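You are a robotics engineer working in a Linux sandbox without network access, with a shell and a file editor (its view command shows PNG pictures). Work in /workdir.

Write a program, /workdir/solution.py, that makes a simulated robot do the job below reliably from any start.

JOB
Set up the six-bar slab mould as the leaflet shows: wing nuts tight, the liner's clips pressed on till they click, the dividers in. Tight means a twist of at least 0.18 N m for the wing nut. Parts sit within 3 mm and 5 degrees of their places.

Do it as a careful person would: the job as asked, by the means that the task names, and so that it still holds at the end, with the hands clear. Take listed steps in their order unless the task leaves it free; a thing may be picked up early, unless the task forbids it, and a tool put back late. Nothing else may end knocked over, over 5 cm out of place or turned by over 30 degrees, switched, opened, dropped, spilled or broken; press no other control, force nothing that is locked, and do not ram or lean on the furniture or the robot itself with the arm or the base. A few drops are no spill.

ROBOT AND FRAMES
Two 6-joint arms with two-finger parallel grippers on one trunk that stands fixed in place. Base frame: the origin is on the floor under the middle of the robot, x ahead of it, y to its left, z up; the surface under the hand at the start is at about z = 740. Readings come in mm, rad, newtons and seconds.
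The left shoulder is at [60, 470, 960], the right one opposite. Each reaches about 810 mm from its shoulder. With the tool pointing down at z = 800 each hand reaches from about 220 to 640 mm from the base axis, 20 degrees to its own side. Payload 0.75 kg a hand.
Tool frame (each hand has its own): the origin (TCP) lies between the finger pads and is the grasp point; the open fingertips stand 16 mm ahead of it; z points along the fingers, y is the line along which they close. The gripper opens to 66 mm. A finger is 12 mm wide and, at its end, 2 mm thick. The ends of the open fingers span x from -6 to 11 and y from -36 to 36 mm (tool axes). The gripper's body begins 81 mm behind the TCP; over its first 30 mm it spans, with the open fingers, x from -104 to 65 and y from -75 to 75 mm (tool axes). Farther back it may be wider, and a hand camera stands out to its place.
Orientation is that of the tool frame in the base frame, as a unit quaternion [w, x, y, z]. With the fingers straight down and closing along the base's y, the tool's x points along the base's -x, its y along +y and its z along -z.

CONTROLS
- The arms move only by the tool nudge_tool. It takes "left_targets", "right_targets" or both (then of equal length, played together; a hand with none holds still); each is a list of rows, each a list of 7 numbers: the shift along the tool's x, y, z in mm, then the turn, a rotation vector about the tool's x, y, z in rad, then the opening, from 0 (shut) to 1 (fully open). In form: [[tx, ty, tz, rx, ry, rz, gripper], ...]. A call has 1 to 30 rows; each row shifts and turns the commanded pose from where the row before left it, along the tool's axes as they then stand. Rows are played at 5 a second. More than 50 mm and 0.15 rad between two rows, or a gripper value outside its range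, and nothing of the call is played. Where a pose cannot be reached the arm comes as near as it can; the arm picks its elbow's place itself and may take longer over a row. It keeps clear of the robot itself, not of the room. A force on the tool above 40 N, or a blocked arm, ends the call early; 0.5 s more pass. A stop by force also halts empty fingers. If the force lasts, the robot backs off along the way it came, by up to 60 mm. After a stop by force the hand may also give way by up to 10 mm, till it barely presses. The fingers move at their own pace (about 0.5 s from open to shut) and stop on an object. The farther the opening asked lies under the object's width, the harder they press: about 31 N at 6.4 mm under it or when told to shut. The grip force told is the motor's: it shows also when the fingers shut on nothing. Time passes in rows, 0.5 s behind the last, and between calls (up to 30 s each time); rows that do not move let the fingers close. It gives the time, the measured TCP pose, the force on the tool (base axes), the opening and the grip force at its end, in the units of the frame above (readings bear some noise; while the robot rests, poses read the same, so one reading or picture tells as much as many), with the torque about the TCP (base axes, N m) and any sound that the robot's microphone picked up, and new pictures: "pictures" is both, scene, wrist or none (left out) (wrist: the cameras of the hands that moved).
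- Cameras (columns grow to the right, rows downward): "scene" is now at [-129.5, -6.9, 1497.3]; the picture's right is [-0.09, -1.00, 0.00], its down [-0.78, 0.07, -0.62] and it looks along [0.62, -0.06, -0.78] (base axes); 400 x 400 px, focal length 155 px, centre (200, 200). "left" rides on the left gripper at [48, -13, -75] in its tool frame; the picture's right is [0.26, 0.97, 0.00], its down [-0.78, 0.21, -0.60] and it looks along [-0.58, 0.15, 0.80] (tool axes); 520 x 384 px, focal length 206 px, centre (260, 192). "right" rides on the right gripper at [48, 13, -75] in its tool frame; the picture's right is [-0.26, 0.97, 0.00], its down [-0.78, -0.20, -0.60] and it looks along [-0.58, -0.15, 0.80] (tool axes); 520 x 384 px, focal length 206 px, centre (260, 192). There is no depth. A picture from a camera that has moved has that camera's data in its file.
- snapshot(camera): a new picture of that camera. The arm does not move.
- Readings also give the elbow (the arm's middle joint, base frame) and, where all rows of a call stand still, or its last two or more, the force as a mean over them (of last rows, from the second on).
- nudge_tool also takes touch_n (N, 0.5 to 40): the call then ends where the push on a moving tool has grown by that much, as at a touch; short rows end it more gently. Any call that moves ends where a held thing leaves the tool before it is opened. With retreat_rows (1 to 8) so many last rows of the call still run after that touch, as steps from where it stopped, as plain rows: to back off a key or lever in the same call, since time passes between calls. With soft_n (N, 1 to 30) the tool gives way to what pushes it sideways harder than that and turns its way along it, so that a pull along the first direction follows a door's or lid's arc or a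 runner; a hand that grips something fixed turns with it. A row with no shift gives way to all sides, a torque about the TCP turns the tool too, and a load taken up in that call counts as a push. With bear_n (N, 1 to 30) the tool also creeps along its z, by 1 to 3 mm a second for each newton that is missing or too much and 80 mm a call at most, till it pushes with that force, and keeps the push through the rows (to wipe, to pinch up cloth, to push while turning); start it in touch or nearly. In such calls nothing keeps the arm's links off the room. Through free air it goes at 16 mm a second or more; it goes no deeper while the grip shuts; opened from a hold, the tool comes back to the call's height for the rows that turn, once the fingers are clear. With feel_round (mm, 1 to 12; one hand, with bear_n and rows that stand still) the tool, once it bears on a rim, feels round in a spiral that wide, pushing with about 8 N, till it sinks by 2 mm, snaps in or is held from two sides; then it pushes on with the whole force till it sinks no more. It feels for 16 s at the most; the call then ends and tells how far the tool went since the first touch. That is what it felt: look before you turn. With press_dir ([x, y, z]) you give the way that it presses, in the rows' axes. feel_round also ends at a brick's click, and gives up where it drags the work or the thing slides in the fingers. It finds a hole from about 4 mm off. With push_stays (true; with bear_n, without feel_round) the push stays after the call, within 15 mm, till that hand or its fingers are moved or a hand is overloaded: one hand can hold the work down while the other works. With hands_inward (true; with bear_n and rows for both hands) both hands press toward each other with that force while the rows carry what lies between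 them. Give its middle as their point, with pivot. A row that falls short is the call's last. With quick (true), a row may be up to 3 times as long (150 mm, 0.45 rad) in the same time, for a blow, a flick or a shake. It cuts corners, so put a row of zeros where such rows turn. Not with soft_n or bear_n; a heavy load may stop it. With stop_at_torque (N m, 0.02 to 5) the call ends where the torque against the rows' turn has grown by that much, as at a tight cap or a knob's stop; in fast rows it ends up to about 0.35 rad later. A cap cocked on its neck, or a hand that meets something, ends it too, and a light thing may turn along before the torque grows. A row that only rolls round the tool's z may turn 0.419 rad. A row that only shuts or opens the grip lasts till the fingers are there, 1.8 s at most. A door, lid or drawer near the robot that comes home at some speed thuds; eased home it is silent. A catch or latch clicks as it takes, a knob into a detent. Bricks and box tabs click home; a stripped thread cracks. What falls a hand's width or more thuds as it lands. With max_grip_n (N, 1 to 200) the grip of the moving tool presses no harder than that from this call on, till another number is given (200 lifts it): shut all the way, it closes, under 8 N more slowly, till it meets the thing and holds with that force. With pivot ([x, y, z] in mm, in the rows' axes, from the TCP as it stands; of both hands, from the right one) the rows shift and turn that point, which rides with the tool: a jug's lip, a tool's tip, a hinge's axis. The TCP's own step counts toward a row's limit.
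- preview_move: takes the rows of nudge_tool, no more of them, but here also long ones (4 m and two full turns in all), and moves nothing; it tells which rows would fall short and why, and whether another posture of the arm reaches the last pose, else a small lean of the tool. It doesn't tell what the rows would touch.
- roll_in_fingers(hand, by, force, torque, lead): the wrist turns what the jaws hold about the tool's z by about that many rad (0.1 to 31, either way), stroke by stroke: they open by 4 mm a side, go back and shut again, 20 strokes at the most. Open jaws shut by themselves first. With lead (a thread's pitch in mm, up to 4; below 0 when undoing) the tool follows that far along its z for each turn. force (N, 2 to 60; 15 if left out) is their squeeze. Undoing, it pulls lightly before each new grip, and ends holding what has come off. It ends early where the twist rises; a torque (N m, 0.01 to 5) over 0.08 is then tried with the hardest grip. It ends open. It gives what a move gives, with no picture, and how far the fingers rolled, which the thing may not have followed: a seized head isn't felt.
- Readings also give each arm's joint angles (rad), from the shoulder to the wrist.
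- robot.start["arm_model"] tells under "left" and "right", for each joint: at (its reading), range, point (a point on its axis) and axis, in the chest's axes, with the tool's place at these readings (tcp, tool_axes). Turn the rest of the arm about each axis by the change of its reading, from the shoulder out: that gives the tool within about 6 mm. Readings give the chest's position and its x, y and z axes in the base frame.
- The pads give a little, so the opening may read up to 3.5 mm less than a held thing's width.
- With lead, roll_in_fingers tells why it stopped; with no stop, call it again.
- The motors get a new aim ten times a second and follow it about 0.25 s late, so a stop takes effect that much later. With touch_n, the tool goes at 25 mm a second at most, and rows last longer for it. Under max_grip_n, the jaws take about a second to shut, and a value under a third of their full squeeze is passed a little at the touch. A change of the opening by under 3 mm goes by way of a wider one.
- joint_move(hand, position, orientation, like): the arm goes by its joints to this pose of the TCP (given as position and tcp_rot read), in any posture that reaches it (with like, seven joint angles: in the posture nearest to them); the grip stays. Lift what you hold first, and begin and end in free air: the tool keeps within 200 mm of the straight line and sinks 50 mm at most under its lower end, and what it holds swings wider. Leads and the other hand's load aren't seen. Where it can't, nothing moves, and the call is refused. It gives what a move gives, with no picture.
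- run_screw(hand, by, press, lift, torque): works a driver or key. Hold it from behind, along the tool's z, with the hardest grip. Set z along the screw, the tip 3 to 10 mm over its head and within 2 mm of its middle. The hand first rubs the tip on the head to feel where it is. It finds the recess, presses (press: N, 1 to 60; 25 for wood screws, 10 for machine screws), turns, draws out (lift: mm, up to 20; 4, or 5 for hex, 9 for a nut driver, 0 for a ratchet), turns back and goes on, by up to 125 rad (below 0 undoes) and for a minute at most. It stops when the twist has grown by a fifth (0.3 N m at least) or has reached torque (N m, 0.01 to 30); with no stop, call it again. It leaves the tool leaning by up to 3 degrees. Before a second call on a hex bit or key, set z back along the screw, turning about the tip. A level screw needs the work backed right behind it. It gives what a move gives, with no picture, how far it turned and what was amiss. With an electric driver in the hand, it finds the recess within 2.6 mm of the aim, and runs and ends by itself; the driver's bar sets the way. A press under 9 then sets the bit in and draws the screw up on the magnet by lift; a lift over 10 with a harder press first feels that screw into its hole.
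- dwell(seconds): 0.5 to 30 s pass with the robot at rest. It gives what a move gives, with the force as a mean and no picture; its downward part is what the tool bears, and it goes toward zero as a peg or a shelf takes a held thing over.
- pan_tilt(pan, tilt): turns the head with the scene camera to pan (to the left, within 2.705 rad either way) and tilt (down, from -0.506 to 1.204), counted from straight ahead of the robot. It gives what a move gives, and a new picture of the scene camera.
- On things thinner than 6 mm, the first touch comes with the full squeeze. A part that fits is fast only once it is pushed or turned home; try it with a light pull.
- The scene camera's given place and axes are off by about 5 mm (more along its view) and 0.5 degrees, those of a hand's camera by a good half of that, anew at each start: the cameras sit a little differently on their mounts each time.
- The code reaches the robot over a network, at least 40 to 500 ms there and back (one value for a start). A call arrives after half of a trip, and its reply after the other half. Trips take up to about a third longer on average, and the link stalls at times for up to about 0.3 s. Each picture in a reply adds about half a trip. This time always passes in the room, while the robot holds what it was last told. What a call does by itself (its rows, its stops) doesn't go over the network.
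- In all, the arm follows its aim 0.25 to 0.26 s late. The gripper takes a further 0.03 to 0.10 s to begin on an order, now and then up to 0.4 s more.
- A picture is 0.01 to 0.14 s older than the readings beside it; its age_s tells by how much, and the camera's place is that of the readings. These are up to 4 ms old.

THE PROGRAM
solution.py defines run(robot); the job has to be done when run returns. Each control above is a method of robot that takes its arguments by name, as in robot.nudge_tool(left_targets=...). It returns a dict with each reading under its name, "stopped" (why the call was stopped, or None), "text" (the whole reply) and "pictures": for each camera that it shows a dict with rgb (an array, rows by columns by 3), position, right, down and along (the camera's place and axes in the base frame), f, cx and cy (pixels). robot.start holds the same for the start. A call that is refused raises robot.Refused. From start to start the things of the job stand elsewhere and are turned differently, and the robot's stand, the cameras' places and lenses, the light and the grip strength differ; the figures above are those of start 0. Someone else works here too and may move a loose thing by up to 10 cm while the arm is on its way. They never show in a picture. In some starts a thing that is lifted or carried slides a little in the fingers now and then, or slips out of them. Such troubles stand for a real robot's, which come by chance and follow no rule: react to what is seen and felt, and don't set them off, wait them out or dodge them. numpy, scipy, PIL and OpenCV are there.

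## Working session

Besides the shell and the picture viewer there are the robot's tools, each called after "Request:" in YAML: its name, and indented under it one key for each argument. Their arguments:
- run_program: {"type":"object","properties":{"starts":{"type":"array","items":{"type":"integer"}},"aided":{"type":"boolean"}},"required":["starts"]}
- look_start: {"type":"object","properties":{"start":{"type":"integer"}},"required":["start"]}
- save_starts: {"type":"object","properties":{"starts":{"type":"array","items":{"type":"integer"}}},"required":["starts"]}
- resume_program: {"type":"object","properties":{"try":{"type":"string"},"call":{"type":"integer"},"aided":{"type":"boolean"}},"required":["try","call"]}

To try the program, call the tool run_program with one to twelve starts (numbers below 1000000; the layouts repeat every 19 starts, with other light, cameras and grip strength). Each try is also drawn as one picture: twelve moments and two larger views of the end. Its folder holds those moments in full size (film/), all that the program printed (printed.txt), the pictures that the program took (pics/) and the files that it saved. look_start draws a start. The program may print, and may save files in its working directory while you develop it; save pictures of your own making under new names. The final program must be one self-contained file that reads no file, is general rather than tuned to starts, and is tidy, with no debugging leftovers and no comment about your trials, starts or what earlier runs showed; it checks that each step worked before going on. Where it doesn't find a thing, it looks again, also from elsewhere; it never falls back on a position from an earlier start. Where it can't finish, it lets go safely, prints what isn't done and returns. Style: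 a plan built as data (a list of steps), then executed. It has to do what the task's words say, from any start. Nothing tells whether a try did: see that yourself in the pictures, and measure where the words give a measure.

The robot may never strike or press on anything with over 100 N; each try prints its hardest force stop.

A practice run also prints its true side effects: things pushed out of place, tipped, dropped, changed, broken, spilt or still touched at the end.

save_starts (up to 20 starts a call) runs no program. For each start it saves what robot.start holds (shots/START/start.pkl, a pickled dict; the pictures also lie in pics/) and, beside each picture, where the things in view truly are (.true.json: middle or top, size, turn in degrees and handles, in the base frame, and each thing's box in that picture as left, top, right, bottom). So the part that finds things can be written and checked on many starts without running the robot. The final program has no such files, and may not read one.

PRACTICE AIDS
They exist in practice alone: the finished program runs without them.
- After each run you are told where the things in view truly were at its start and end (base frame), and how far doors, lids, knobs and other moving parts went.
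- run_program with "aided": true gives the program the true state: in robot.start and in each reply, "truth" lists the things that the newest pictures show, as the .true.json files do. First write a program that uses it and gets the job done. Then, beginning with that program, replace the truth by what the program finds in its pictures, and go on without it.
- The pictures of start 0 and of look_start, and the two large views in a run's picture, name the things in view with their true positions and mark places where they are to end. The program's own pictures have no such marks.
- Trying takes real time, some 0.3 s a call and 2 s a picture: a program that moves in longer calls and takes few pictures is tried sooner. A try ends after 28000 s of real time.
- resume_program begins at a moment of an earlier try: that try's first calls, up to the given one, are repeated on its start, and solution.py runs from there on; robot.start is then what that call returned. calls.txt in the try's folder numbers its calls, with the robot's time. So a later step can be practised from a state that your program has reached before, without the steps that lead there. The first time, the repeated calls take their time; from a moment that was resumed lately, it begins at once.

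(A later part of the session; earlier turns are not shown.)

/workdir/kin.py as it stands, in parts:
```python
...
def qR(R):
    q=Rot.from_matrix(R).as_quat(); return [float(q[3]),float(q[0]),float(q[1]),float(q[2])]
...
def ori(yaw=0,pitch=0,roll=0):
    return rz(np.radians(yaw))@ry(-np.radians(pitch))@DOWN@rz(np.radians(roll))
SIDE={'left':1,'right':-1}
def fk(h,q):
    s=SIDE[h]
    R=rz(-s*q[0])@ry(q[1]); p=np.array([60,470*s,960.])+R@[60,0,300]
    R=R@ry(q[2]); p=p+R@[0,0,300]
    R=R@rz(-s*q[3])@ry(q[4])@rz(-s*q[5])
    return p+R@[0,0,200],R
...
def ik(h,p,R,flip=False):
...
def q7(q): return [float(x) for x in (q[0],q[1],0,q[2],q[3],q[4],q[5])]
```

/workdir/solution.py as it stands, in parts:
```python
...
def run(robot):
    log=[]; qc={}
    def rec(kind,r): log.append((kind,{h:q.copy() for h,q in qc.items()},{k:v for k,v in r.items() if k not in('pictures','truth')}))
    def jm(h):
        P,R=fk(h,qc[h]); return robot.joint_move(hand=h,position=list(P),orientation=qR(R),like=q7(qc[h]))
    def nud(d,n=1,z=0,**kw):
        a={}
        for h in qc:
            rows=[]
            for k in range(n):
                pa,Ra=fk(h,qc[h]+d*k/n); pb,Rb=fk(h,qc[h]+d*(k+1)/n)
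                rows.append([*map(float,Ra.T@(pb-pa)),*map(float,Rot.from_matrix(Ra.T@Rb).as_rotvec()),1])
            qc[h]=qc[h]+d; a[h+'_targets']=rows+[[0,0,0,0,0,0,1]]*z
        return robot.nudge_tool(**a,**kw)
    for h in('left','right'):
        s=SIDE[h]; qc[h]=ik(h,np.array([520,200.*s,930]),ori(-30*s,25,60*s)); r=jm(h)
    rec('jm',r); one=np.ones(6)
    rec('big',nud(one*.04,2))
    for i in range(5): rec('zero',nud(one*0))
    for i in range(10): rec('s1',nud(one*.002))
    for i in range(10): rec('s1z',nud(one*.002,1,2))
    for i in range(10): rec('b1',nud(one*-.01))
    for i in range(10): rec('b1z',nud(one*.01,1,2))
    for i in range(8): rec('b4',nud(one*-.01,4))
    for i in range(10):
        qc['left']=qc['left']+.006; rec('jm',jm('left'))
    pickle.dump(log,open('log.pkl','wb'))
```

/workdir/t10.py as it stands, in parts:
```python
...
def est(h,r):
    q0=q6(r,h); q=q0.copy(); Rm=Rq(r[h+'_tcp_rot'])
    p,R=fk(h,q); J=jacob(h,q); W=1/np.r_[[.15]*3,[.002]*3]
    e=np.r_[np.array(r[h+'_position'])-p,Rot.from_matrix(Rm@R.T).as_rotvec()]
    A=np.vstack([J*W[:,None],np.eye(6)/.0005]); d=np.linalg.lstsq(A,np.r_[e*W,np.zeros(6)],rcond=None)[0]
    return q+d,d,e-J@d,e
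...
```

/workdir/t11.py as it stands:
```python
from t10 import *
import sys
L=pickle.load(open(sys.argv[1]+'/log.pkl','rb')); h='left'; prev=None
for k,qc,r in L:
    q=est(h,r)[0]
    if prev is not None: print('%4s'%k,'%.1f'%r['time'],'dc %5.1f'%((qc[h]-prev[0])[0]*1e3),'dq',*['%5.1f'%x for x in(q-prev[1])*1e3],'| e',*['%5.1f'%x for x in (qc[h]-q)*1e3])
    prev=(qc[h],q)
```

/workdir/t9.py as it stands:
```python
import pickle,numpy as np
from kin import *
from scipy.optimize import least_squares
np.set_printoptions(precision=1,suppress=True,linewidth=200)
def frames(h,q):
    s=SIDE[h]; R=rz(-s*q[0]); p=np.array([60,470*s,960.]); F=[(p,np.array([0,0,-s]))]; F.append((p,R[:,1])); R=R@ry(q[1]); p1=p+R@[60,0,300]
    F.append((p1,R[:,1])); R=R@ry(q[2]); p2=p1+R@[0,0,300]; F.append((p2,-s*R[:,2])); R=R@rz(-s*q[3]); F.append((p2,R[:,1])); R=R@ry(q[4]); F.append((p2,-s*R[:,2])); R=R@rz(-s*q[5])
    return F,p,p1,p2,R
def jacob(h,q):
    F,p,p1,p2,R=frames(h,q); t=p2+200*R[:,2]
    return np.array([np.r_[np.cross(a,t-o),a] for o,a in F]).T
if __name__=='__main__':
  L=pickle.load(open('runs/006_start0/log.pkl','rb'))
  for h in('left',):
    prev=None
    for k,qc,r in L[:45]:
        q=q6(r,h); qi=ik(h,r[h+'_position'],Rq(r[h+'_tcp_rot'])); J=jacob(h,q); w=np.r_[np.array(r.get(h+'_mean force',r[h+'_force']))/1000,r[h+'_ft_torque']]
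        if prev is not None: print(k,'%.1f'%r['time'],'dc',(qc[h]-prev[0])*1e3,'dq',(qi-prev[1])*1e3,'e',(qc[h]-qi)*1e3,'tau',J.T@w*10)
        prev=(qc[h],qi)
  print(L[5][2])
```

```bash
cd /workdir; python3 t11.py runs/008_start0
```

```text
 big 5.7 dc  40.0 dq  31.1  38.8  34.0  35.9  42.5  29.9 | e   4.9  -8.0   5.3   3.9  -6.5   9.2
zero 6.6 dc   0.0 dq  -0.1   1.1   4.6   4.1  -0.1   1.1 | e   5.0  -9.1   0.8  -0.2  -6.4   8.1
zero 7.5 dc   0.0 dq   0.1   0.2   0.2  -0.1   0.1  -0.0 | e   4.9  -9.3   0.6  -0.2  -6.5   8.2
zero 8.4 dc   0.0 dq   0.1   0.1   0.1   0.1   0.1   0.0 | e   4.8  -9.4   0.5  -0.3  -6.6   8.1
zero 9.3 dc   0.0 dq   0.1  -0.3   1.2   0.0  -0.5   0.0 | e   4.8  -9.1  -0.7  -0.3  -6.1   8.1
zero 10.3 dc   0.0 dq   0.1  -0.0   0.1   0.0   0.1   0.0 | e   4.7  -9.1  -0.8  -0.3  -6.2   8.1
  s1 11.2 dc   2.0 dq   0.3   0.5   4.9   0.0  -5.3   2.0 | e   6.4  -7.6  -3.7   1.7   1.0   8.1
  s1 12.1 dc   2.0 dq  -0.0   1.8   0.4   4.8   5.3   1.8 | e   8.4  -7.4  -2.2  -1.2  -2.3   8.3
  s1 13.1 dc   2.0 dq   2.9   1.1   1.9   3.7   2.9   2.0 | e   7.5  -6.5  -2.0  -2.9  -3.2   8.3
  s1 13.9 dc   2.0 dq   1.3   2.0   4.7   0.3  -3.3   0.1 | e   8.3  -6.5  -4.7  -1.2   2.0  10.1
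  s1 14.8 dc   2.0 dq   0.1   2.5   0.4   5.1   5.1   0.0 | e  10.1  -7.0  -3.1  -4.2  -1.1  12.1
  s1 15.8 dc   2.0 dq   6.0   5.1   0.2  -4.0   7.2  10.0 | e   6.1 -10.0  -1.3   1.8  -6.3   4.1
  s1 16.6 dc   2.0 dq   0.0   0.7   0.9   0.0  -0.3  -0.0 | e   8.1  -8.7  -0.3   3.8  -4.0   6.1
  s1 17.6 dc   2.0 dq   3.4   5.2   3.5   4.0   2.3   4.8 | e   6.7 -11.9  -1.7   1.8  -4.2   3.3
  s1 18.4 dc   2.0 dq   1.7   0.3  -0.2   0.0  -0.3   0.1 | e   6.9 -10.2   0.4   3.8  -1.9   5.2
  s1 19.4 dc   2.0 dq   2.4   2.1   2.5   3.2   0.3   2.1 | e   6.5 -10.3  -0.0   2.6  -0.2   5.1
 s1z 20.7 dc   2.0 dq   2.5   1.4   4.5   5.8   4.8   1.9 | e   6.1  -9.7  -2.5  -1.2  -3.1   5.2
 s1z 22.0 dc   2.0 dq   3.4   0.4   2.6  -0.2  -2.7   3.0 | e   4.6  -8.1  -3.1   1.0   1.7   4.2
 s1z 23.2 dc   2.0 dq   0.5   0.2   2.2   5.1   1.1   0.0 | e   6.1  -6.3  -3.2  -2.1   2.6   6.2
 s1z 24.6 dc   2.0 dq   4.5   5.2   1.2  -2.0   5.1   7.0 | e   3.7  -9.4  -2.5   1.9  -0.5   1.1
 s1z 25.9 dc   2.0 dq   0.7   0.1   6.7   0.1  -3.2   1.9 | e   5.0  -7.6  -7.2   3.8   4.8   1.2
 s1z 27.2 dc   2.0 dq   0.6   3.4   0.4   5.3   3.1   0.2 | e   6.4  -8.9  -5.5   0.5   3.6   3.1
 s1z 28.5 dc   2.0 dq   1.7   0.0   3.7  -0.1  -1.2   0.0 | e   6.7  -6.9  -7.2   2.6   6.9   5.0
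 s1z 29.8 dc   2.0 dq   0.5   1.4   1.7   5.8   5.0  -0.1 | e   8.2  -6.3  -6.9  -1.2   3.8   7.1
 s1z 31.1 dc   2.0 dq   5.8   7.4   0.1  -1.9   8.9   9.1 | e   4.4 -11.8  -5.0   2.8  -3.1   0.1
 s1z 32.5 dc   2.0 dq   0.2   0.2   0.5  -0.0  -1.8  -0.0 | e   6.2 -10.0  -3.4   4.8   0.7   2.1
  b1 33.4 dc -10.0 dq   0.2   0.9  -0.8  -2.0  -9.1  -7.1 | e  -4.0 -20.9 -12.7  -3.2  -0.1  -0.8
  b1 34.4 dc -10.0 dq  -7.2  -1.0  -5.6 -14.1  -5.0  -2.0 | e  -6.8 -29.9 -17.0   0.9  -5.1  -8.8
  b1 35.4 dc -10.0 dq -12.9  -4.8 -15.7  -9.9  -9.3 -16.0 | e  -3.8 -35.1 -11.3   0.8  -5.8  -2.9
  b1 36.3 dc -10.0 dq  -8.0 -12.9  -4.8 -11.1 -14.2  -5.0 | e  -5.9 -32.2 -16.5   1.9  -1.6  -7.8
  b1 37.2 dc -10.0 dq -10.6  -7.2 -13.8  -4.9  -0.5 -10.1 | e  -5.2 -34.9 -12.7  -3.2 -11.1  -7.7
  b1 38.1 dc -10.0 dq -12.2  -9.0 -10.2 -15.8 -12.5 -20.8 | e  -3.1 -35.9 -12.5   2.6  -8.6   3.0
  b1 39.4 dc -10.0 dq  -5.3 -13.2  -7.2 -14.1 -12.4  -2.0 | e  -7.8 -32.7 -15.3   6.7  -6.3  -4.9
  b1 40.5 dc -10.0 dq -10.7  -8.7  -5.1  -2.9 -16.1 -12.0 | e  -7.1 -34.0 -20.2  -0.3  -0.1  -2.9
  b1 41.4 dc -10.0 dq  -9.3  -7.3 -14.7 -12.5  -1.3  -5.1 | e  -7.8 -36.7 -15.6   2.2  -8.8  -7.8
  b1 42.3 dc -10.0 dq -13.3 -12.5  -4.4  -5.7 -19.5 -13.9 | e  -4.5 -34.2 -21.1  -2.1   0.7  -3.9
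 b1z 43.6 dc  10.0 dq   0.0  -0.4  -0.6   7.1   8.7  -1.9 | e   5.5 -23.8 -10.6   0.8   1.9   8.1
 b1z 45.0 dc  10.0 dq   8.6  -0.7   8.8  11.1   7.2   5.0 | e   6.9 -13.1  -9.4  -0.2   4.8  13.1
 b1z 46.3 dc  10.0 dq  14.1   3.6   1.9   2.0  16.0  25.9 | e   2.8  -6.7  -1.2   7.7  -1.2  -2.8
 b1z 47.6 dc  10.0 dq   8.2  12.1  10.7  16.8   9.8   2.0 | e   4.6  -8.8  -1.9   1.0  -1.0   5.1
 b1z 49.0 dc  10.0 dq   9.8   7.1  15.7  10.4   4.4   5.1 | e   4.8  -5.8  -7.6   0.6   4.6  10.0
 b1z 50.3 dc  10.0 dq  13.2  11.9   3.5   3.7  16.8  20.9 | e   1.7  -7.7  -1.1   6.9  -2.2  -0.9
 b1z 51.6 dc  10.0 dq   8.9  13.0  13.2  12.2  15.8   9.0 | e   2.7 -10.7  -4.3   4.6  -8.0   0.1
 b1z 52.9 dc  10.0 dq   9.0   6.4   9.5   8.8   0.6   6.8 | e   3.7  -7.1  -3.8   5.8   1.4   3.3
 b1z 54.2 dc  10.0 dq  11.5  14.4   2.0   9.0  15.8  17.2 | e   2.2 -11.4   4.2   6.8  -4.4  -3.9
 b1z 55.5 dc  10.0 dq  10.8   6.6  18.8  11.9   3.0   9.0 | e   1.4  -8.0  -4.6   4.9   2.6  -2.9
  b4 57.0 dc -10.0 dq  -1.5   1.7  -0.3  -6.9  -3.0 -10.1 | e  -7.1 -19.6 -14.3   1.8  -4.3  -2.8
  b4 58.5 dc -10.0 dq -10.6  -0.1  -5.5  -7.2 -12.3 -11.0 | e  -6.5 -29.6 -18.8  -1.0  -2.0  -1.8
  b4 60.0 dc -10.0 dq -10.9  -4.2 -14.1  -6.8  -7.1 -13.9 | e  -5.6 -35.4 -14.7  -4.2  -4.9   2.1
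  b4 61.5 dc -10.0 dq  -5.9 -10.2 -11.8 -17.6  -6.8  -1.9 | e  -9.7 -35.2 -12.9   3.4  -8.1  -6.0
  b4 63.0 dc -10.0 dq -13.1  -8.7  -6.7  -3.3 -12.8 -15.0 | e  -6.6 -36.5 -16.2  -3.3  -5.3  -1.0
  b4 64.6 dc -10.0 dq  -6.7 -13.1 -13.5 -19.0 -14.0  -2.1 | e  -9.9 -33.4 -12.7   5.8  -1.3  -8.8
  b4 66.2 dc -10.0 dq -12.5  -6.6  -9.7  -2.0  -5.0 -17.9 | e  -7.5 -36.8 -13.0  -2.2  -6.3  -1.0
  b4 67.9 dc -10.0 dq  -8.7  -9.4 -14.9 -14.1  -5.1  -5.2 | e  -8.7 -37.5  -8.1   1.9 -11.2  -5.8
  jm 68.8 dc   6.0 dq  -1.2  -1.7   0.2   4.3  -3.9   0.1 | e  -1.5 -29.8  -2.2   3.6  -1.3   0.2
  jm 69.7 dc   6.0 dq   0.3  -0.1   3.3  13.1   7.2   0.0 | e   4.2 -23.6   0.4  -3.5  -2.5   6.1
  jm 70.6 dc   6.0 dq   6.8  -0.4   6.2  -5.1   5.5  12.0 | e   3.4 -17.2   0.2   7.6  -2.0   0.1
  jm 71.5 dc   6.0 dq   5.0  -0.0   7.0   3.8   3.1   6.1 | e   4.4 -11.2  -0.8   9.8   0.9   0.1
  jm 72.4 dc   6.0 dq   5.9   2.8   4.0   8.2   9.1   4.9 | e   4.5  -8.0   1.2   7.6  -2.2   1.1
  jm 73.4 dc   6.0 dq   4.3   5.7   8.2  12.7   3.1   1.9 | e   6.1  -7.7  -0.9   0.9   0.7   5.2
  jm 74.3 dc   6.0 dq   7.4   5.6   6.8   1.3   5.7   8.2 | e   4.8  -7.4  -1.7   5.6   1.0   3.1
  jm 75.2 dc   6.0 dq   8.3   6.5   3.8   3.7   8.0  10.9 | e   2.5  -7.9   0.5   7.9  -1.0  -1.8
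  jm 76.2 dc   6.0 dq   1.4   4.2   9.1  14.0   2.4  -0.1 | e   7.0  -6.1  -2.6  -0.1   2.6   4.2
  jm 77.1 dc   6.0 dq   8.8   5.6   8.4   0.0   3.7  10.1 | e   4.3  -5.7  -5.0   5.8   4.9   0.2
```

```bash
cd /workdir; python3 - <<'EOF'
s=open('solution.py').read()
i=s.index("    for i in range(5): rec('zero'"); j=s.index("    pickle.dump")
s=s[:i]+'''    for i in range(8):
        rec('s',nud(one*.008)); rec('zero',nud(one*0)); rec('zero',nud(one*0))
    for i in range(6):
        rec('s',nud(one*-.012)); rec('dw',robot.dwell(seconds=.5))
    for i in range(8): rec('tiny',nud(one*-.0001))
    for i in range(8): rec('touch',nud(one*-.005,touch_n=30))
    for i in range(8): rec('soft',nud(one*-.005,soft_n=30))
'''+s[j:]
open('solution.py','w').write(s)
EOF
```

```text
(no output)
```

Request:
run_program:
  starts: [0]
  aided: true

```text
start 0: the program ran to its end; ended at 64 s after 63 calls; force stops 0; side effects: none; picture: runs/009_start0/film.png
truly, at the start (base frame, mm): long wall middle [482.0, 115.0, 780.0], turned 0.0 degrees; end wall middle [552.0, 230.0, 780.0], turned 0.0 degrees; long wall middle [603.0, 361.0, 771.0], turned 172.0 degrees; end wall middle [552.0, 290.0, 780.0], turned 0.0 degrees; small liner middle [584.0, -451.0, 780.0], turned -159.0 degrees; long divider middle [447.0, -380.0, 780.0], turned -90.0 degrees; short divider middle [402.0, -380.0, 780.0], turned -90.0 degrees; short divider middle [357.0, -380.0, 780.0], turned -90.0 degrees; wing nut middle [295.0, 356.0, 749.0], turned 29.0 degrees; wing nut middle [399.0, 381.0, 749.0], turned -94.0 degrees; wing nut middle [292.0, 166.0, 749.0], turned -96.0 degrees; liner clip middle [335.0, 257.0, 763.0], turned -168.0 degrees; liner clip middle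 [312.0, 72.0, 759.0], turned 20.0 degrees; liner clip middle [339.0, -275.0, 759.0], turned 85.0 degrees; liner clip middle [346.0, -212.0, 763.0], turned 142.0 degrees; slab mould board middle [482.0, -80.0, 755.0], turned -90.0 degrees
truly, at the end (base frame, mm): long wall middle [482.0, 115.0, 780.0], turned 0.0 degrees; end wall middle [552.0, 230.0, 780.0], turned 0.0 degrees; long wall middle [603.0, 361.0, 771.0], turned 172.0 degrees; end wall middle [552.0, 290.0, 780.0], turned 0.0 degrees; small liner middle [584.0, -451.0, 780.0], turned -159.0 degrees; long divider middle [447.0, -380.0, 780.0], turned -90.0 degrees; short divider middle [402.0, -380.0, 780.0], turned -90.0 degrees; short divider middle [357.0, -380.0, 780.0], turned -90.0 degrees; wing nut middle [295.0, 356.0, 749.0], turned 29.0 degrees; wing nut middle [692.0, 262.0, 749.0], turned -133.0 degrees; wing nut middle [399.0, 381.0, 749.0], turned -94.0 degrees; wing nut middle [292.0, 166.0, 749.0], turned -96.0 degrees; liner clip middle [335.0, 257.0, 763.0], turned -168.0 degrees; liner clip middle [312.0, 72.0, 759.0], turned 20.0 degrees; liner clip middle [339.0, -275.0, 759.0], turned 85.0 degrees; liner clip middle [346.0, -212.0, 763.0], turned 142.0 degrees
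```

```bash
cd /workdir; python3 t11.py runs/009_start0
```

```text
 big 5.7 dc  40.0 dq  31.1  38.8  34.0  35.9  42.5  29.9 | e   4.9  -8.0   5.3   3.9  -6.5   9.2
   s 6.6 dc   8.0 dq   9.3  10.1  13.3   6.3   2.8  19.1 | e   3.6 -10.1   0.0   5.6  -1.3  -1.9
zero 7.5 dc   0.0 dq   0.8   1.7   0.1  -0.4   1.9   1.9 | e   2.7 -11.8  -0.1   6.0  -3.1  -3.8
zero 8.4 dc   0.0 dq   0.1   0.2   0.2  -0.1   0.0  -0.0 | e   2.7 -12.0  -0.2   6.0  -3.1  -3.8
   s 9.4 dc   8.0 dq   4.1   6.0   8.6  10.4   0.5   0.0 | e   6.6 -10.0  -0.8   3.7   4.4   4.2
zero 10.3 dc   0.0 dq   0.1   2.2   0.9   2.0   3.5   0.0 | e   6.5 -12.1  -1.7   1.7   0.9   4.2
zero 11.3 dc   0.0 dq   0.2   0.1   0.3   0.0   1.2   0.0 | e   6.3 -12.2  -1.9   1.6  -0.2   4.1
   s 12.2 dc   8.0 dq  10.7   4.5   4.8   3.0   6.7  14.0 | e   3.6  -8.7   1.2   6.6   1.1  -1.9
zero 13.1 dc   0.0 dq   1.0   0.4   0.2  -1.0   2.3  -0.1 | e   2.6  -9.1   1.1   7.7  -1.3  -1.8
zero 14.0 dc   0.0 dq   0.0   0.2   0.3   0.0   0.1   0.0 | e   2.6  -9.3   0.7   7.7  -1.4  -1.8
   s 14.9 dc   8.0 dq   1.0   7.2   5.9  16.8   8.9   0.1 | e   9.5  -8.5   2.8  -1.1  -2.3   6.1
zero 15.9 dc   0.0 dq   0.4   0.1   1.1  -0.0  -0.0  -0.1 | e   9.1  -8.6   1.7  -1.1  -2.3   6.2
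zero 16.8 dc   0.0 dq   0.3  -0.1   0.2   0.2   0.3   0.0 | e   8.8  -8.5   1.5  -1.3  -2.6   6.1
   s 17.7 dc   8.0 dq  10.5  10.4   5.3   3.8   7.7  10.0 | e   6.3 -10.9   4.2   3.0  -2.2   4.2
zero 18.6 dc   0.0 dq   0.2   0.4   0.4   0.1   0.1   0.0 | e   6.1 -11.4   3.8   2.9  -2.3   4.2
zero 19.5 dc   0.0 dq  -0.2   0.1   0.8   0.0  -0.1  -0.0 | e   6.2 -11.4   3.0   2.9  -2.3   4.2
   s 20.4 dc   8.0 dq   8.2   6.9   5.6   5.0  10.7   7.0 | e   6.0 -10.3   5.4   5.8  -4.9   5.2
zero 21.3 dc   0.0 dq   0.4   0.1   1.1   0.1   0.1   0.0 | e   5.6 -10.5   4.3   5.7  -5.0   5.2
zero 22.3 dc   0.0 dq  -0.1  -0.2   0.5  -0.0   0.4  -0.0 | e   5.7 -10.3   3.8   5.8  -5.3   5.2
   s 23.3 dc   8.0 dq   5.7   6.3  10.3  14.0   2.8   7.0 | e   8.0  -8.6   1.6  -0.2  -0.1   6.2
zero 24.2 dc   0.0 dq   0.5   0.2   2.2  -0.1   0.0   0.0 | e   7.5  -8.9  -0.7  -0.1  -0.1   6.2
zero 25.1 dc   0.0 dq   0.1   0.2   0.3   0.0   0.1   0.0 | e   7.4  -9.1  -1.0  -0.1  -0.2   6.2
   s 26.0 dc   8.0 dq   6.9   6.6   7.2   5.4   7.4   7.0 | e   8.5  -7.6  -0.2   2.5   0.4   7.1
zero 26.9 dc   0.0 dq   0.2   0.2   1.2   1.6   0.1  -0.0 | e   8.3  -7.8  -1.3   0.9   0.3   7.2
zero 27.9 dc   0.0 dq  -0.3   0.4   0.1  -0.1  -0.1  -0.0 | e   8.6  -8.2  -1.4   1.0   0.4   7.2
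   s 28.8 dc -12.0 dq  -0.5   0.1  -0.3  -6.8  -8.2 -10.1 | e  -2.9 -20.3 -13.2  -4.2  -3.4   5.2
  dw 30.0 dc   0.0 dq  -0.4  -0.1   0.2  -0.2  -1.9  -0.0 | e  -2.5 -20.1 -13.3  -4.0  -1.5   5.2
   s 30.9 dc -12.0 dq  -7.1  -0.5  -6.0 -20.7  -9.5  -3.8 | e  -7.4 -31.6 -19.3   4.8  -4.0  -3.0
  dw 32.1 dc   0.0 dq  -1.0  -1.1  -1.2   0.1   0.3  -0.1 | e  -6.4 -30.5 -18.2   4.6  -4.3  -2.9
   s 33.1 dc -12.0 dq -16.1  -9.0 -17.2  -4.0 -10.1 -14.0 | e  -2.2 -33.6 -13.0  -3.3  -6.2  -0.9
  dw 34.3 dc   0.0 dq   0.0  -1.3  -0.3  -1.0   0.5  -0.1 | e  -2.3 -32.3 -12.7  -2.3  -6.7  -0.8
   s 35.2 dc -12.0 dq -10.2  -7.1 -15.8 -14.0  -7.8  -6.9 | e  -4.1 -37.2  -8.9  -0.3 -10.9  -6.0
  dw 36.4 dc   0.0 dq  -0.3  -1.5  -1.6  -0.2  -3.5  -2.1 | e  -3.8 -35.7  -7.4  -0.1  -7.3  -3.8
   s 37.4 dc -12.0 dq -12.5 -14.2  -6.8  -8.7 -11.8 -17.0 | e  -3.3 -33.6 -12.6  -3.3  -7.6   1.2
  dw 38.6 dc   0.0 dq   0.1  -0.8  -0.8  -2.0  -0.3   0.1 | e  -3.4 -32.7 -11.8  -1.3  -7.3   1.1
   s 39.5 dc -12.0 dq -10.5  -9.6 -11.3  -9.0  -9.9 -11.0 | e  -4.9 -35.1 -12.5  -4.3  -9.3   0.1
  dw 40.7 dc   0.0 dq  -0.3  -0.4  -0.1  -0.2  -2.0  -0.0 | e  -4.6 -34.7 -12.4  -4.1  -7.4   0.1
tiny 41.6 dc  -0.1 dq  -0.1  -0.2  -0.8  -0.0   0.2  -0.0 | e  -4.5 -34.7 -11.7  -4.2  -7.6   0.0
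tiny 42.5 dc  -0.1 dq  -0.1  -0.5  -0.4   0.1  -0.1  -0.9 | e  -4.5 -34.2 -11.3  -4.3  -7.6   0.9
tiny 43.4 dc  -0.1 dq  -0.7  -0.7  -0.0   0.3  -0.1  -0.1 | e  -3.9 -33.6 -11.4  -4.7  -7.6   0.8
tiny 44.4 dc  -0.1 dq  -0.1  -0.3  -0.7  -0.1  -0.4  -0.0 | e  -3.9 -33.5 -10.8  -4.7  -7.3   0.7
tiny 45.3 dc  -0.1 dq  -0.1   0.2  -1.3  -0.1   0.4  -0.1 | e  -3.9 -33.8  -9.5  -4.7  -7.8   0.7
tiny 46.2 dc  -0.1 dq  -0.1  -0.4  -0.3  -0.0  -0.1  -0.0 | e  -3.8 -33.5  -9.3  -4.8  -7.8   0.6
tiny 47.1 dc  -0.1 dq  -0.1  -0.2  -0.2  -0.0  -0.0  -0.0 | e  -3.9 -33.3  -9.3  -4.9  -7.8   0.5
tiny 48.0 dc  -0.1 dq  -0.1  -1.1   0.2  -0.0  -0.1  -0.0 | e  -3.8 -32.4  -9.6  -5.0  -7.8   0.4
touch 49.0 dc  -5.0 dq  -0.2  -5.3  -0.1 -13.9  -4.0   0.1 | e  -8.7 -32.0 -14.5   4.0  -8.8  -4.6
touch 50.0 dc  -5.0 dq  -6.8  -2.2  -6.7  -3.1  -4.6  -0.1 | e  -6.8 -34.8 -12.8   2.1  -9.2  -9.6
touch 51.0 dc  -5.0 dq  -6.4  -5.3  -4.3   0.3  -5.2 -13.9 | e  -5.4 -34.6 -13.5  -3.2  -9.0  -0.7
touch 51.9 dc  -5.0 dq  -3.9  -4.9  -7.7  -9.3  -4.2  -2.0 | e  -6.5 -34.7 -10.8   1.1  -9.8  -3.6
touch 53.0 dc  -5.0 dq  -4.8  -5.7  -2.2  -3.0  -6.9  -7.0 | e  -6.7 -34.0 -13.7  -1.0  -8.0  -1.6
touch 53.9 dc  -5.0 dq  -3.9  -3.0  -7.1  -8.9  -1.1  -1.9 | e  -7.8 -36.0 -11.6   2.9 -11.9  -4.7
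touch 54.9 dc  -5.0 dq  -4.2  -7.0  -1.5  -7.4  -6.7  -3.0 | e  -8.6 -34.1 -15.1   5.3 -10.2  -6.7
touch 56.0 dc  -5.0 dq  -8.4  -5.3  -3.3   0.1 -11.4 -11.1 | e  -5.2 -33.8 -16.8   0.2  -3.8  -0.6
soft 57.0 dc  -5.0 dq  -3.5  -4.0  -5.5  -6.8  -1.4  -4.9 | e  -6.6 -34.8 -16.3   1.9  -7.4  -0.7
soft 57.9 dc  -5.0 dq  -6.5  -7.9  -0.0  -3.0 -15.3  -0.2 | e  -5.2 -32.0 -21.2  -0.0   2.9  -5.5
soft 58.8 dc  -5.0 dq  -3.9  -3.2  -8.4  -6.2   1.1  -4.9 | e  -6.3 -33.8 -17.8   1.2  -3.1  -5.6
soft 59.7 dc  -5.0 dq  -4.9  -2.8  -8.7  -2.8   0.1  -6.9 | e  -6.4 -36.0 -14.1  -1.0  -8.3  -3.7
soft 60.7 dc  -5.0 dq  -6.1  -5.1  -4.4  -3.7  -3.2  -8.9 | e  -5.3 -35.9 -14.8  -2.3 -10.0   0.2
soft 61.6 dc  -5.0 dq  -2.7  -5.6  -5.1  -7.3  -5.2  -3.2 | e  -7.6 -35.3 -14.6   0.0  -9.8  -1.6
soft 62.6 dc  -5.0 dq  -3.3  -6.7  -2.8 -15.0 -11.7   2.9 | e  -9.3 -33.6 -16.8  10.0  -3.1  -9.6
soft 63.7 dc  -5.0 dq -10.4  -7.2  -0.3   8.2  -6.2 -18.8 | e  -4.0 -31.5 -21.5  -3.2  -1.9   4.3
```

```bash
cd /workdir; cat > t12.py <<'EOF'
from t10 import *
import sys
np.set_printoptions(precision=2)
L=pickle.load(open('runs/008_start0/log.pkl','rb')); h='left'
rows=[]
for k,qc,r in L[7:27]:
    q=est(h,r)[0]; pc,Rc=fk(h,qc[h]); p,R=fk(h,q)
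    print(k,pc,p-pc,Rot.from_matrix(R@Rc.T).as_rotvec()*1e3,np.array(qR(Rc))*100,np.array(r[h+'_tcp_rot'])*100)
EOF
python3 t12.py
```

```text
s1 [485.98 188.06 890.42] [ 0.63  3.78 -5.05] [ 8.78  6.34 -2.  ] [15.43 69.02 70.68  1.73] [14.9 69.1 70.7  1.9]
s1 [484.28 187.58 888.62] [ 0.85  4.33 -4.61] [7.43 9.04 0.93] [15.16 69.01 70.75  1.55] [14.6 69.1 70.8  1.6]
s1 [482.57 187.11 886.83] [ 0.4   3.77 -4.12] [6.01 9.79 0.76] [14.89 69.   70.82  1.38] [14.3 69.1 70.9  1.3]
s1 [480.86 186.65 885.06] [ 0.86  4.24 -4.71] [ 6.4   6.41 -0.85] [14.62 68.99 70.89  1.21] [14.2 69.  70.9  1.2]
s1 [479.15 186.2  883.29] [ 1.03  4.69 -4.56] [5.5  9.24 0.33] [14.34 68.97 70.96  1.04] [13.9 69.  71.1  0.9]
s1 [477.42 185.76 881.53] [-0.21  4.1  -5.82] [11.74 13.18  1.09] [14.07 68.96 71.03  0.88] [13.2 69.  71.2  0.8]
s1 [475.69 185.33 879.78] [ 1.26  4.69 -4.69] [11.1   7.93  0.31] [13.8  68.95 71.1   0.71] [13.1 69.  71.2  0.8]
s1 [473.95 184.9  878.03] [ 0.01  4.29 -6.74] [11.75 13.48  2.48] [13.52 68.93 71.17  0.55] [12.6 69.  71.3  0.5]
s1 [472.21 184.49 876.3 ] [ 1.34  3.95 -5.1 ] [10.24  7.01  0.1 ] [13.25 68.92 71.24  0.38] [12.7 69.  71.3  0.5]
s1 [470.46 184.08 874.57] [ 1.26  3.55 -5.19] [8.73 6.63 0.36] [12.97 68.9  71.31  0.22] [12.5 68.9 71.4  0.3]
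s1z [468.71 183.68 872.85] [-0.3   3.59 -5.77] [ 8.49 12.47  1.43] [12.69 68.88 71.37  0.06] [12.  68.9 71.5 -0.1]
s1z [466.95 183.29 871.15] [ 0.2   2.83 -4.92] [6.8  6.67 0.2 ] [12.42 68.87 71.44 -0.1 ] [12.  68.9 71.5 -0.1]
s1z [465.18 182.91 869.45] [ 0.62  2.89 -3.99] [3.44 5.74 1.29] [12.14 68.85 71.5  -0.26] [11.8 68.8 71.6 -0.3]
s1z [463.41 182.54 867.75] [-0.32  2.75 -5.48] [8.56 9.14 1.6 ] [11.86 68.83 71.57 -0.42] [11.3 68.8 71.7 -0.5]
s1z [461.64 182.17 866.07] [-0.09  3.78 -5.75] [8.72 6.06 2.18] [11.58 68.81 71.63 -0.57] [11.1 68.8 71.7 -0.5]
s1z [459.85 181.81 864.4 ] [ 0.2   3.82 -5.92] [7.03 8.13 3.41] [11.3  68.79 71.7  -0.73] [10.8 68.6 71.9 -0.8]
s1z [458.07 181.47 862.73] [ 0.67  4.08 -5.33] [6.91 3.79 0.93] [11.02 68.76 71.76 -0.88] [10.7 68.7 71.9 -0.8]
s1z [456.27 181.13 861.08] [ 0.42  4.42 -5.  ] [5.58 7.11 2.06] [10.74 68.74 71.82 -1.04] [10.3 68.7 72.  -1.1]
s1z [454.48 180.8  859.43] [-1.45  4.07 -7.36] [13.19 14.93  2.73] [10.45 68.72 71.88 -1.19] [ 9.5 68.6 72.1 -1.3]
s1z [452.67 180.48 857.79] [ 0.47  4.25 -5.89] [10.93  7.67  1.83] [10.17 68.69 71.94 -1.34] [ 9.6 68.6 72.1 -1.2]
```

```bash
cd /workdir; cat > t12.py <<'EOF'
from t10 import *
np.set_printoptions(precision=2)
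D=[]
for f in('008_start0','009_start0'):
    L=pickle.load(open('runs/%s/log.pkl'%f,'rb'))
    for h in('left','right'):
        for i in range(3,len(L)):
            k,qc,r=L[i]; d=(qc[h]-L[i-1][1][h])[0]
            if abs(d)>.0015 and k!='soft': D.append((h,qc[h],qc[h]-est(h,r)[0],np.sign(d),f,i))
E=np.array([d[2] for d in D]); S=np.array([d[3] for d in D]); H=np.array([d[0]=='left' for d in D])*1.
A=np.c_[S,H,1-H]; Rs=E-A@np.linalg.lstsq(A,E,rcond=None)[0]; print(len(D),Rs.std(0)*1e3); print(np.corrcoef(Rs.T))
def test(name,f):
    X=np.array([f(d[0],d[1])-d[1] for d in D]); print(name,np.array([np.corrcoef(-X[:,j],Rs[:,j])[0,1] for j in range(6)]),X.std(0)*1e3)
for s in(.002,.005,.01,.02,np.radians(.5),np.radians(1)):
    rd=lambda v:np.round(np.array(v)/s)*s
    test('joint %.4f'%s,lambda h,q:rd(q))
    test('quat',lambda h,q:ik(h,fk(h,q)[0],Rq(rd(qR(fk(h,q)[1])))))
    test('rotvec',lambda h,q:ik(h,fk(h,q)[0],Rot.from_rotvec(rd(Rot.from_matrix(fk(h,q)[1]).as_rotvec())).as_matrix()))
    test('euler',lambda h,q:ik(h,fk(h,q)[0],Rot.from_euler('xyz',rd(Rot.from_matrix(fk(h,q)[1]).as_euler('xyz'))).as_matrix()))
# left/right relation
a={(d[4],d[5]):x for d,x in zip(D,Rs) if d[0]=='left'}; b={(d[4],d[5]):x for d,x in zip(D,Rs) if d[0]=='right'}; ks=[k for k in b if k in a]
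print('lr',[round(np.corrcoef([a[k][j] for k in ks],[b[k][j] for k in ks])[0,1],2) for j in range(6)])
ks=[k for k in a if (k[0],k[1]+1) in a]
print('lag1',[round(np.corrcoef([a[k][j] for k in ks],[a[k[0],k[1]+1][j] for k in ks])[0,1],2) for j in range(6)])
EOF
python3 t12.py
```

```text
148 [2.13 4.24 3.29 3.06 3.52 3.67]
[[ 1.    0.25 -0.04 -0.61  0.14  0.69]
 [ 0.25  1.   -0.06 -0.07  0.25  0.14]
 [-0.04 -0.06  1.    0.16 -0.64 -0.13]
 [-0.61 -0.07  0.16  1.   -0.16 -0.7 ]
 [ 0.14  0.25 -0.64 -0.16  1.    0.17]
 [ 0.69  0.14 -0.13 -0.7   0.17  1.  ]]
joint 0.0020 [ 0.06  0.06  0.01 -0.11 -0.01  0.06] [0.19 0.19 0.19 0.44 0.19 0.19]
quat [-0.25 -0.16  0.16 -0.23  0.11 -0.17] [0.46 0.54 1.13 1.58 1.7  1.64]
rotvec [ 0.08 -0.01 -0.    0.04  0.03  0.04] [0.18 0.28 0.59 0.66 0.88 0.65]
euler [ 0.04 -0.02 -0.02 -0.   -0.01  0.  ] [0.26 0.29 0.6  0.9  0.9  1.13]
joint 0.0050 [-0.13  0.05  0.16 -0.12 -0.17  0.06] [1.61 1.38 1.12 1.08 1.38 1.12]
quat [ 0.03 -0.03 -0.08 -0.02 -0.11  0.06] [1.15 1.31 2.76 3.98 4.14 4.09]
rotvec [-0.03 -0.07  0.1   0.03  0.01  0.08] [0.42 0.75 1.59 1.49 2.36 1.6 ]
euler [0.01 0.18 0.09 0.01 0.05 0.05] [0.61 0.69 1.46 2.14 2.19 2.3 ]
joint 0.0100 [-0.18  0.01 -0.18  0.16 -0.09 -0.17] [2.42 2.42 3.16 3.16 2.51 3.16]
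quat [-0.1   0.05 -0.04 -0.12  0.06 -0.06] [2.61 2.77 5.86 9.2  8.77 9.1 ]
rotvec [ 0.04  0.06  0.02 -0.01  0.05 -0.15] [0.9  1.37 2.89 3.12 4.34 3.68]
euler [ 0.02 -0.22 -0.12 -0.05 -0.12  0.01] [1.2  1.58 3.35 4.24 5.01 4.68]
joint 0.0200 [ 0.21 -0.09  0.04 -0.17  0.02 -0.09] [5.63 5.55 5.46 5.5  5.88 5.46]
quat [ 0.03  0.05 -0.09  0.01 -0.06  0.02] [ 5.29  5.75 12.07 18.37 18.14 23.74]
rotvec [-0.05 -0.05 -0.11 -0.18 -0.07 -0.  ] [1.59 2.84 5.94 5.55 8.92 6.54]
euler [-0.08  0.09 -0.01  0.08 -0.06  0.04] [ 2.76  2.62  5.51  9.67  8.29 10.42]
joint 0.0087 [0.03 0.13 0.12 0.02 0.04 0.02] [2.34 2.35 2.34 2.66 2.42 2.52]
quat [-0.16  0.05  0.1  -0.15  0.04 -0.1 ] [2.42 2.52 5.36 8.47 8.01 9.4 ]
rotvec [0.05 0.03 0.16 0.04 0.14 0.05] [0.85 1.41 2.98 2.99 4.45 3.31]
euler [-0.03  0.06 -0.03 -0.12 -0.    0.  ] [1.19 1.13 2.38 4.21 3.58 5.17]
joint 0.0175 [-0.02 -0.01 -0.12  0.09 -0.07 -0.01] [5.02 5.22 5.02 4.9  4.95 4.92]
quat [ 0.04  0.03 -0.06 -0.05 -0.07 -0.02] [ 4.4   4.83 10.21 15.29 15.3  18.59]
rotvec [-0.08  0.07 -0.06 -0.11  0.01 -0.02] [1.36 2.78 5.86 4.76 8.79 5.09]
euler [ 0.12  0.09 -0.03  0.12 -0.12  0.08] [2.37 1.95 4.07 8.24 6.1  8.97]
lr [np.float64(0.19), np.float64(0.8), np.float64(0.47), np.float64(0.11), np.float64(0.09), np.float64(-0.1)]
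lag1 [np.float64(0.48), np.float64(0.53), np.float64(0.33), np.float64(0.09), np.float64(0.23), np.float64(0.1)]
```

```bash
cd /workdir; cat > solution.py <<'EOF'
import sys; sys.path.insert(0,'/workdir')
import numpy as np, pickle, time
from kin import *
def run(robot):
    log=[]; T={}
    def rec(kind,r): log.append((kind,{h:ik(h,*T[h]) for h in T},{k:v for k,v in r.items() if k not in('pictures','truth')}))
    def nud(d,n=1,**kw):
        a={}
        for h in T:
            p,R=T[h]; rows=[]
            for k in range(n):
                rows.append([*map(float,d),1]); p=p+R@d[:3]; R=R@Rot.from_rotvec(d[3:]).as_matrix()
            T[h]=(p,R); a[h+'_targets']=rows
        return robot.nudge_tool(**a,**kw)
    for h in('left','right'):
        s=SIDE[h]; T[h]=(np.array([520,200.*s,950]),ori(-30*s,25,60*s)); r=robot.joint_move(hand=h,position=list(T[h][0]),orientation=qR(T[h][1]),like=q7(ik(h,*T[h])))
    rec('jm',r); u=np.array([0,0,1,0,0,0.])
    rec('big',nud(u*10,2))
    for s in(.2,.45,.9,1.8):
        for i in range(8): rec('t%.2f'%s,nud(u*s))
    for i in range(6): rec('m.2',nud(u*.2,10))
    for i in range(6): rec('m.45',nud(u*.45,5))
    u=np.array([0,0,0,0,0,1.])
    for s in(.001,.002,.004,.01):
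        for i in range(6): rec('r%.3f'%s,nud(u*s))
    pickle.dump(log,open('log.pkl','wb'))
EOF
cat > t11.py <<'EOF'
from t10 import *
import sys
L=pickle.load(open(sys.argv[1]+'/log.pkl','rb')); h='left'; prev=None
for k,qc,r in L:
    q=est(h,r)[0]; pc,Rc=fk(h,qc[h]); p,R=fk(h,q)
    if prev is not None: print('%6s'%k,'%.1f'%r['time'],'dq',*['%5.1f'%x for x in(q-prev[1])*1e3],'| e',*['%5.1f'%x for x in (qc[h]-q)*1e3],'|',*['%5.1f'%x for x in Rc.T@(p-pc)])
    prev=(qc[h],q)
EOF
```

```text
(no output)
```

Request:
run_program:
  starts: [0]
  aided: true

```text
start 0: the program ran to its end; ended at 84 s after 71 calls; force stops 0; side effects: none; picture: runs/010_start0/film.png
truly, at the start (base frame, mm): long wall middle [482.0, 115.0, 780.0], turned 0.0 degrees; end wall middle [552.0, 230.0, 780.0], turned 0.0 degrees; long wall middle [603.0, 361.0, 771.0], turned 172.0 degrees; end wall middle [552.0, 290.0, 780.0], turned 0.0 degrees; small liner middle [584.0, -451.0, 780.0], turned -159.0 degrees; long divider middle [447.0, -380.0, 780.0], turned -90.0 degrees; short divider middle [402.0, -380.0, 780.0], turned -90.0 degrees; short divider middle [357.0, -380.0, 780.0], turned -90.0 degrees; wing nut middle [295.0, 356.0, 749.0], turned 29.0 degrees; wing nut middle [399.0, 381.0, 749.0], turned -94.0 degrees; wing nut middle [292.0, 166.0, 749.0], turned -96.0 degrees; liner clip middle [335.0, 257.0, 763.0], turned -168.0 degrees; liner clip middle [312.0, 72.0, 759.0], turned 20.0 degrees; liner clip middle [339.0, -275.0, 759.0], turned 85.0 degrees; liner clip middle [346.0, -212.0, 763.0], turned 142.0 degrees; slab mould board middle [482.0, -80.0, 755.0], turned -90.0 degrees
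truly, at the end (base frame, mm): long wall middle [482.0, 115.0, 780.0], turned 0.0 degrees; end wall middle [552.0, 230.0, 780.0], turned 0.0 degrees; long wall middle [603.0, 361.0, 771.0], turned 172.0 degrees; end wall middle [552.0, 290.0, 780.0], turned 0.0 degrees; small liner middle [584.0, -451.0, 780.0], turned -159.0 degrees; long divider middle [447.0, -380.0, 780.0], turned -90.0 degrees; short divider middle [402.0, -380.0, 780.0], turned -90.0 degrees; short divider middle [357.0, -380.0, 780.0], turned -90.0 degrees; wing nut middle [295.0, 356.0, 749.0], turned 29.0 degrees; wing nut middle [692.0, 262.0, 749.0], turned -133.0 degrees; wing nut middle [399.0, 381.0, 749.0], turned -94.0 degrees; wing nut middle [292.0, 166.0, 749.0], turned -96.0 degrees; liner clip middle [335.0, 257.0, 763.0], turned -168.0 degrees; liner clip middle [312.0, 72.0, 759.0], turned 20.0 degrees; liner clip middle [339.0, -275.0, 759.0], turned 85.0 degrees; liner clip middle [346.0, -212.0, 763.0], turned 142.0 degrees
```

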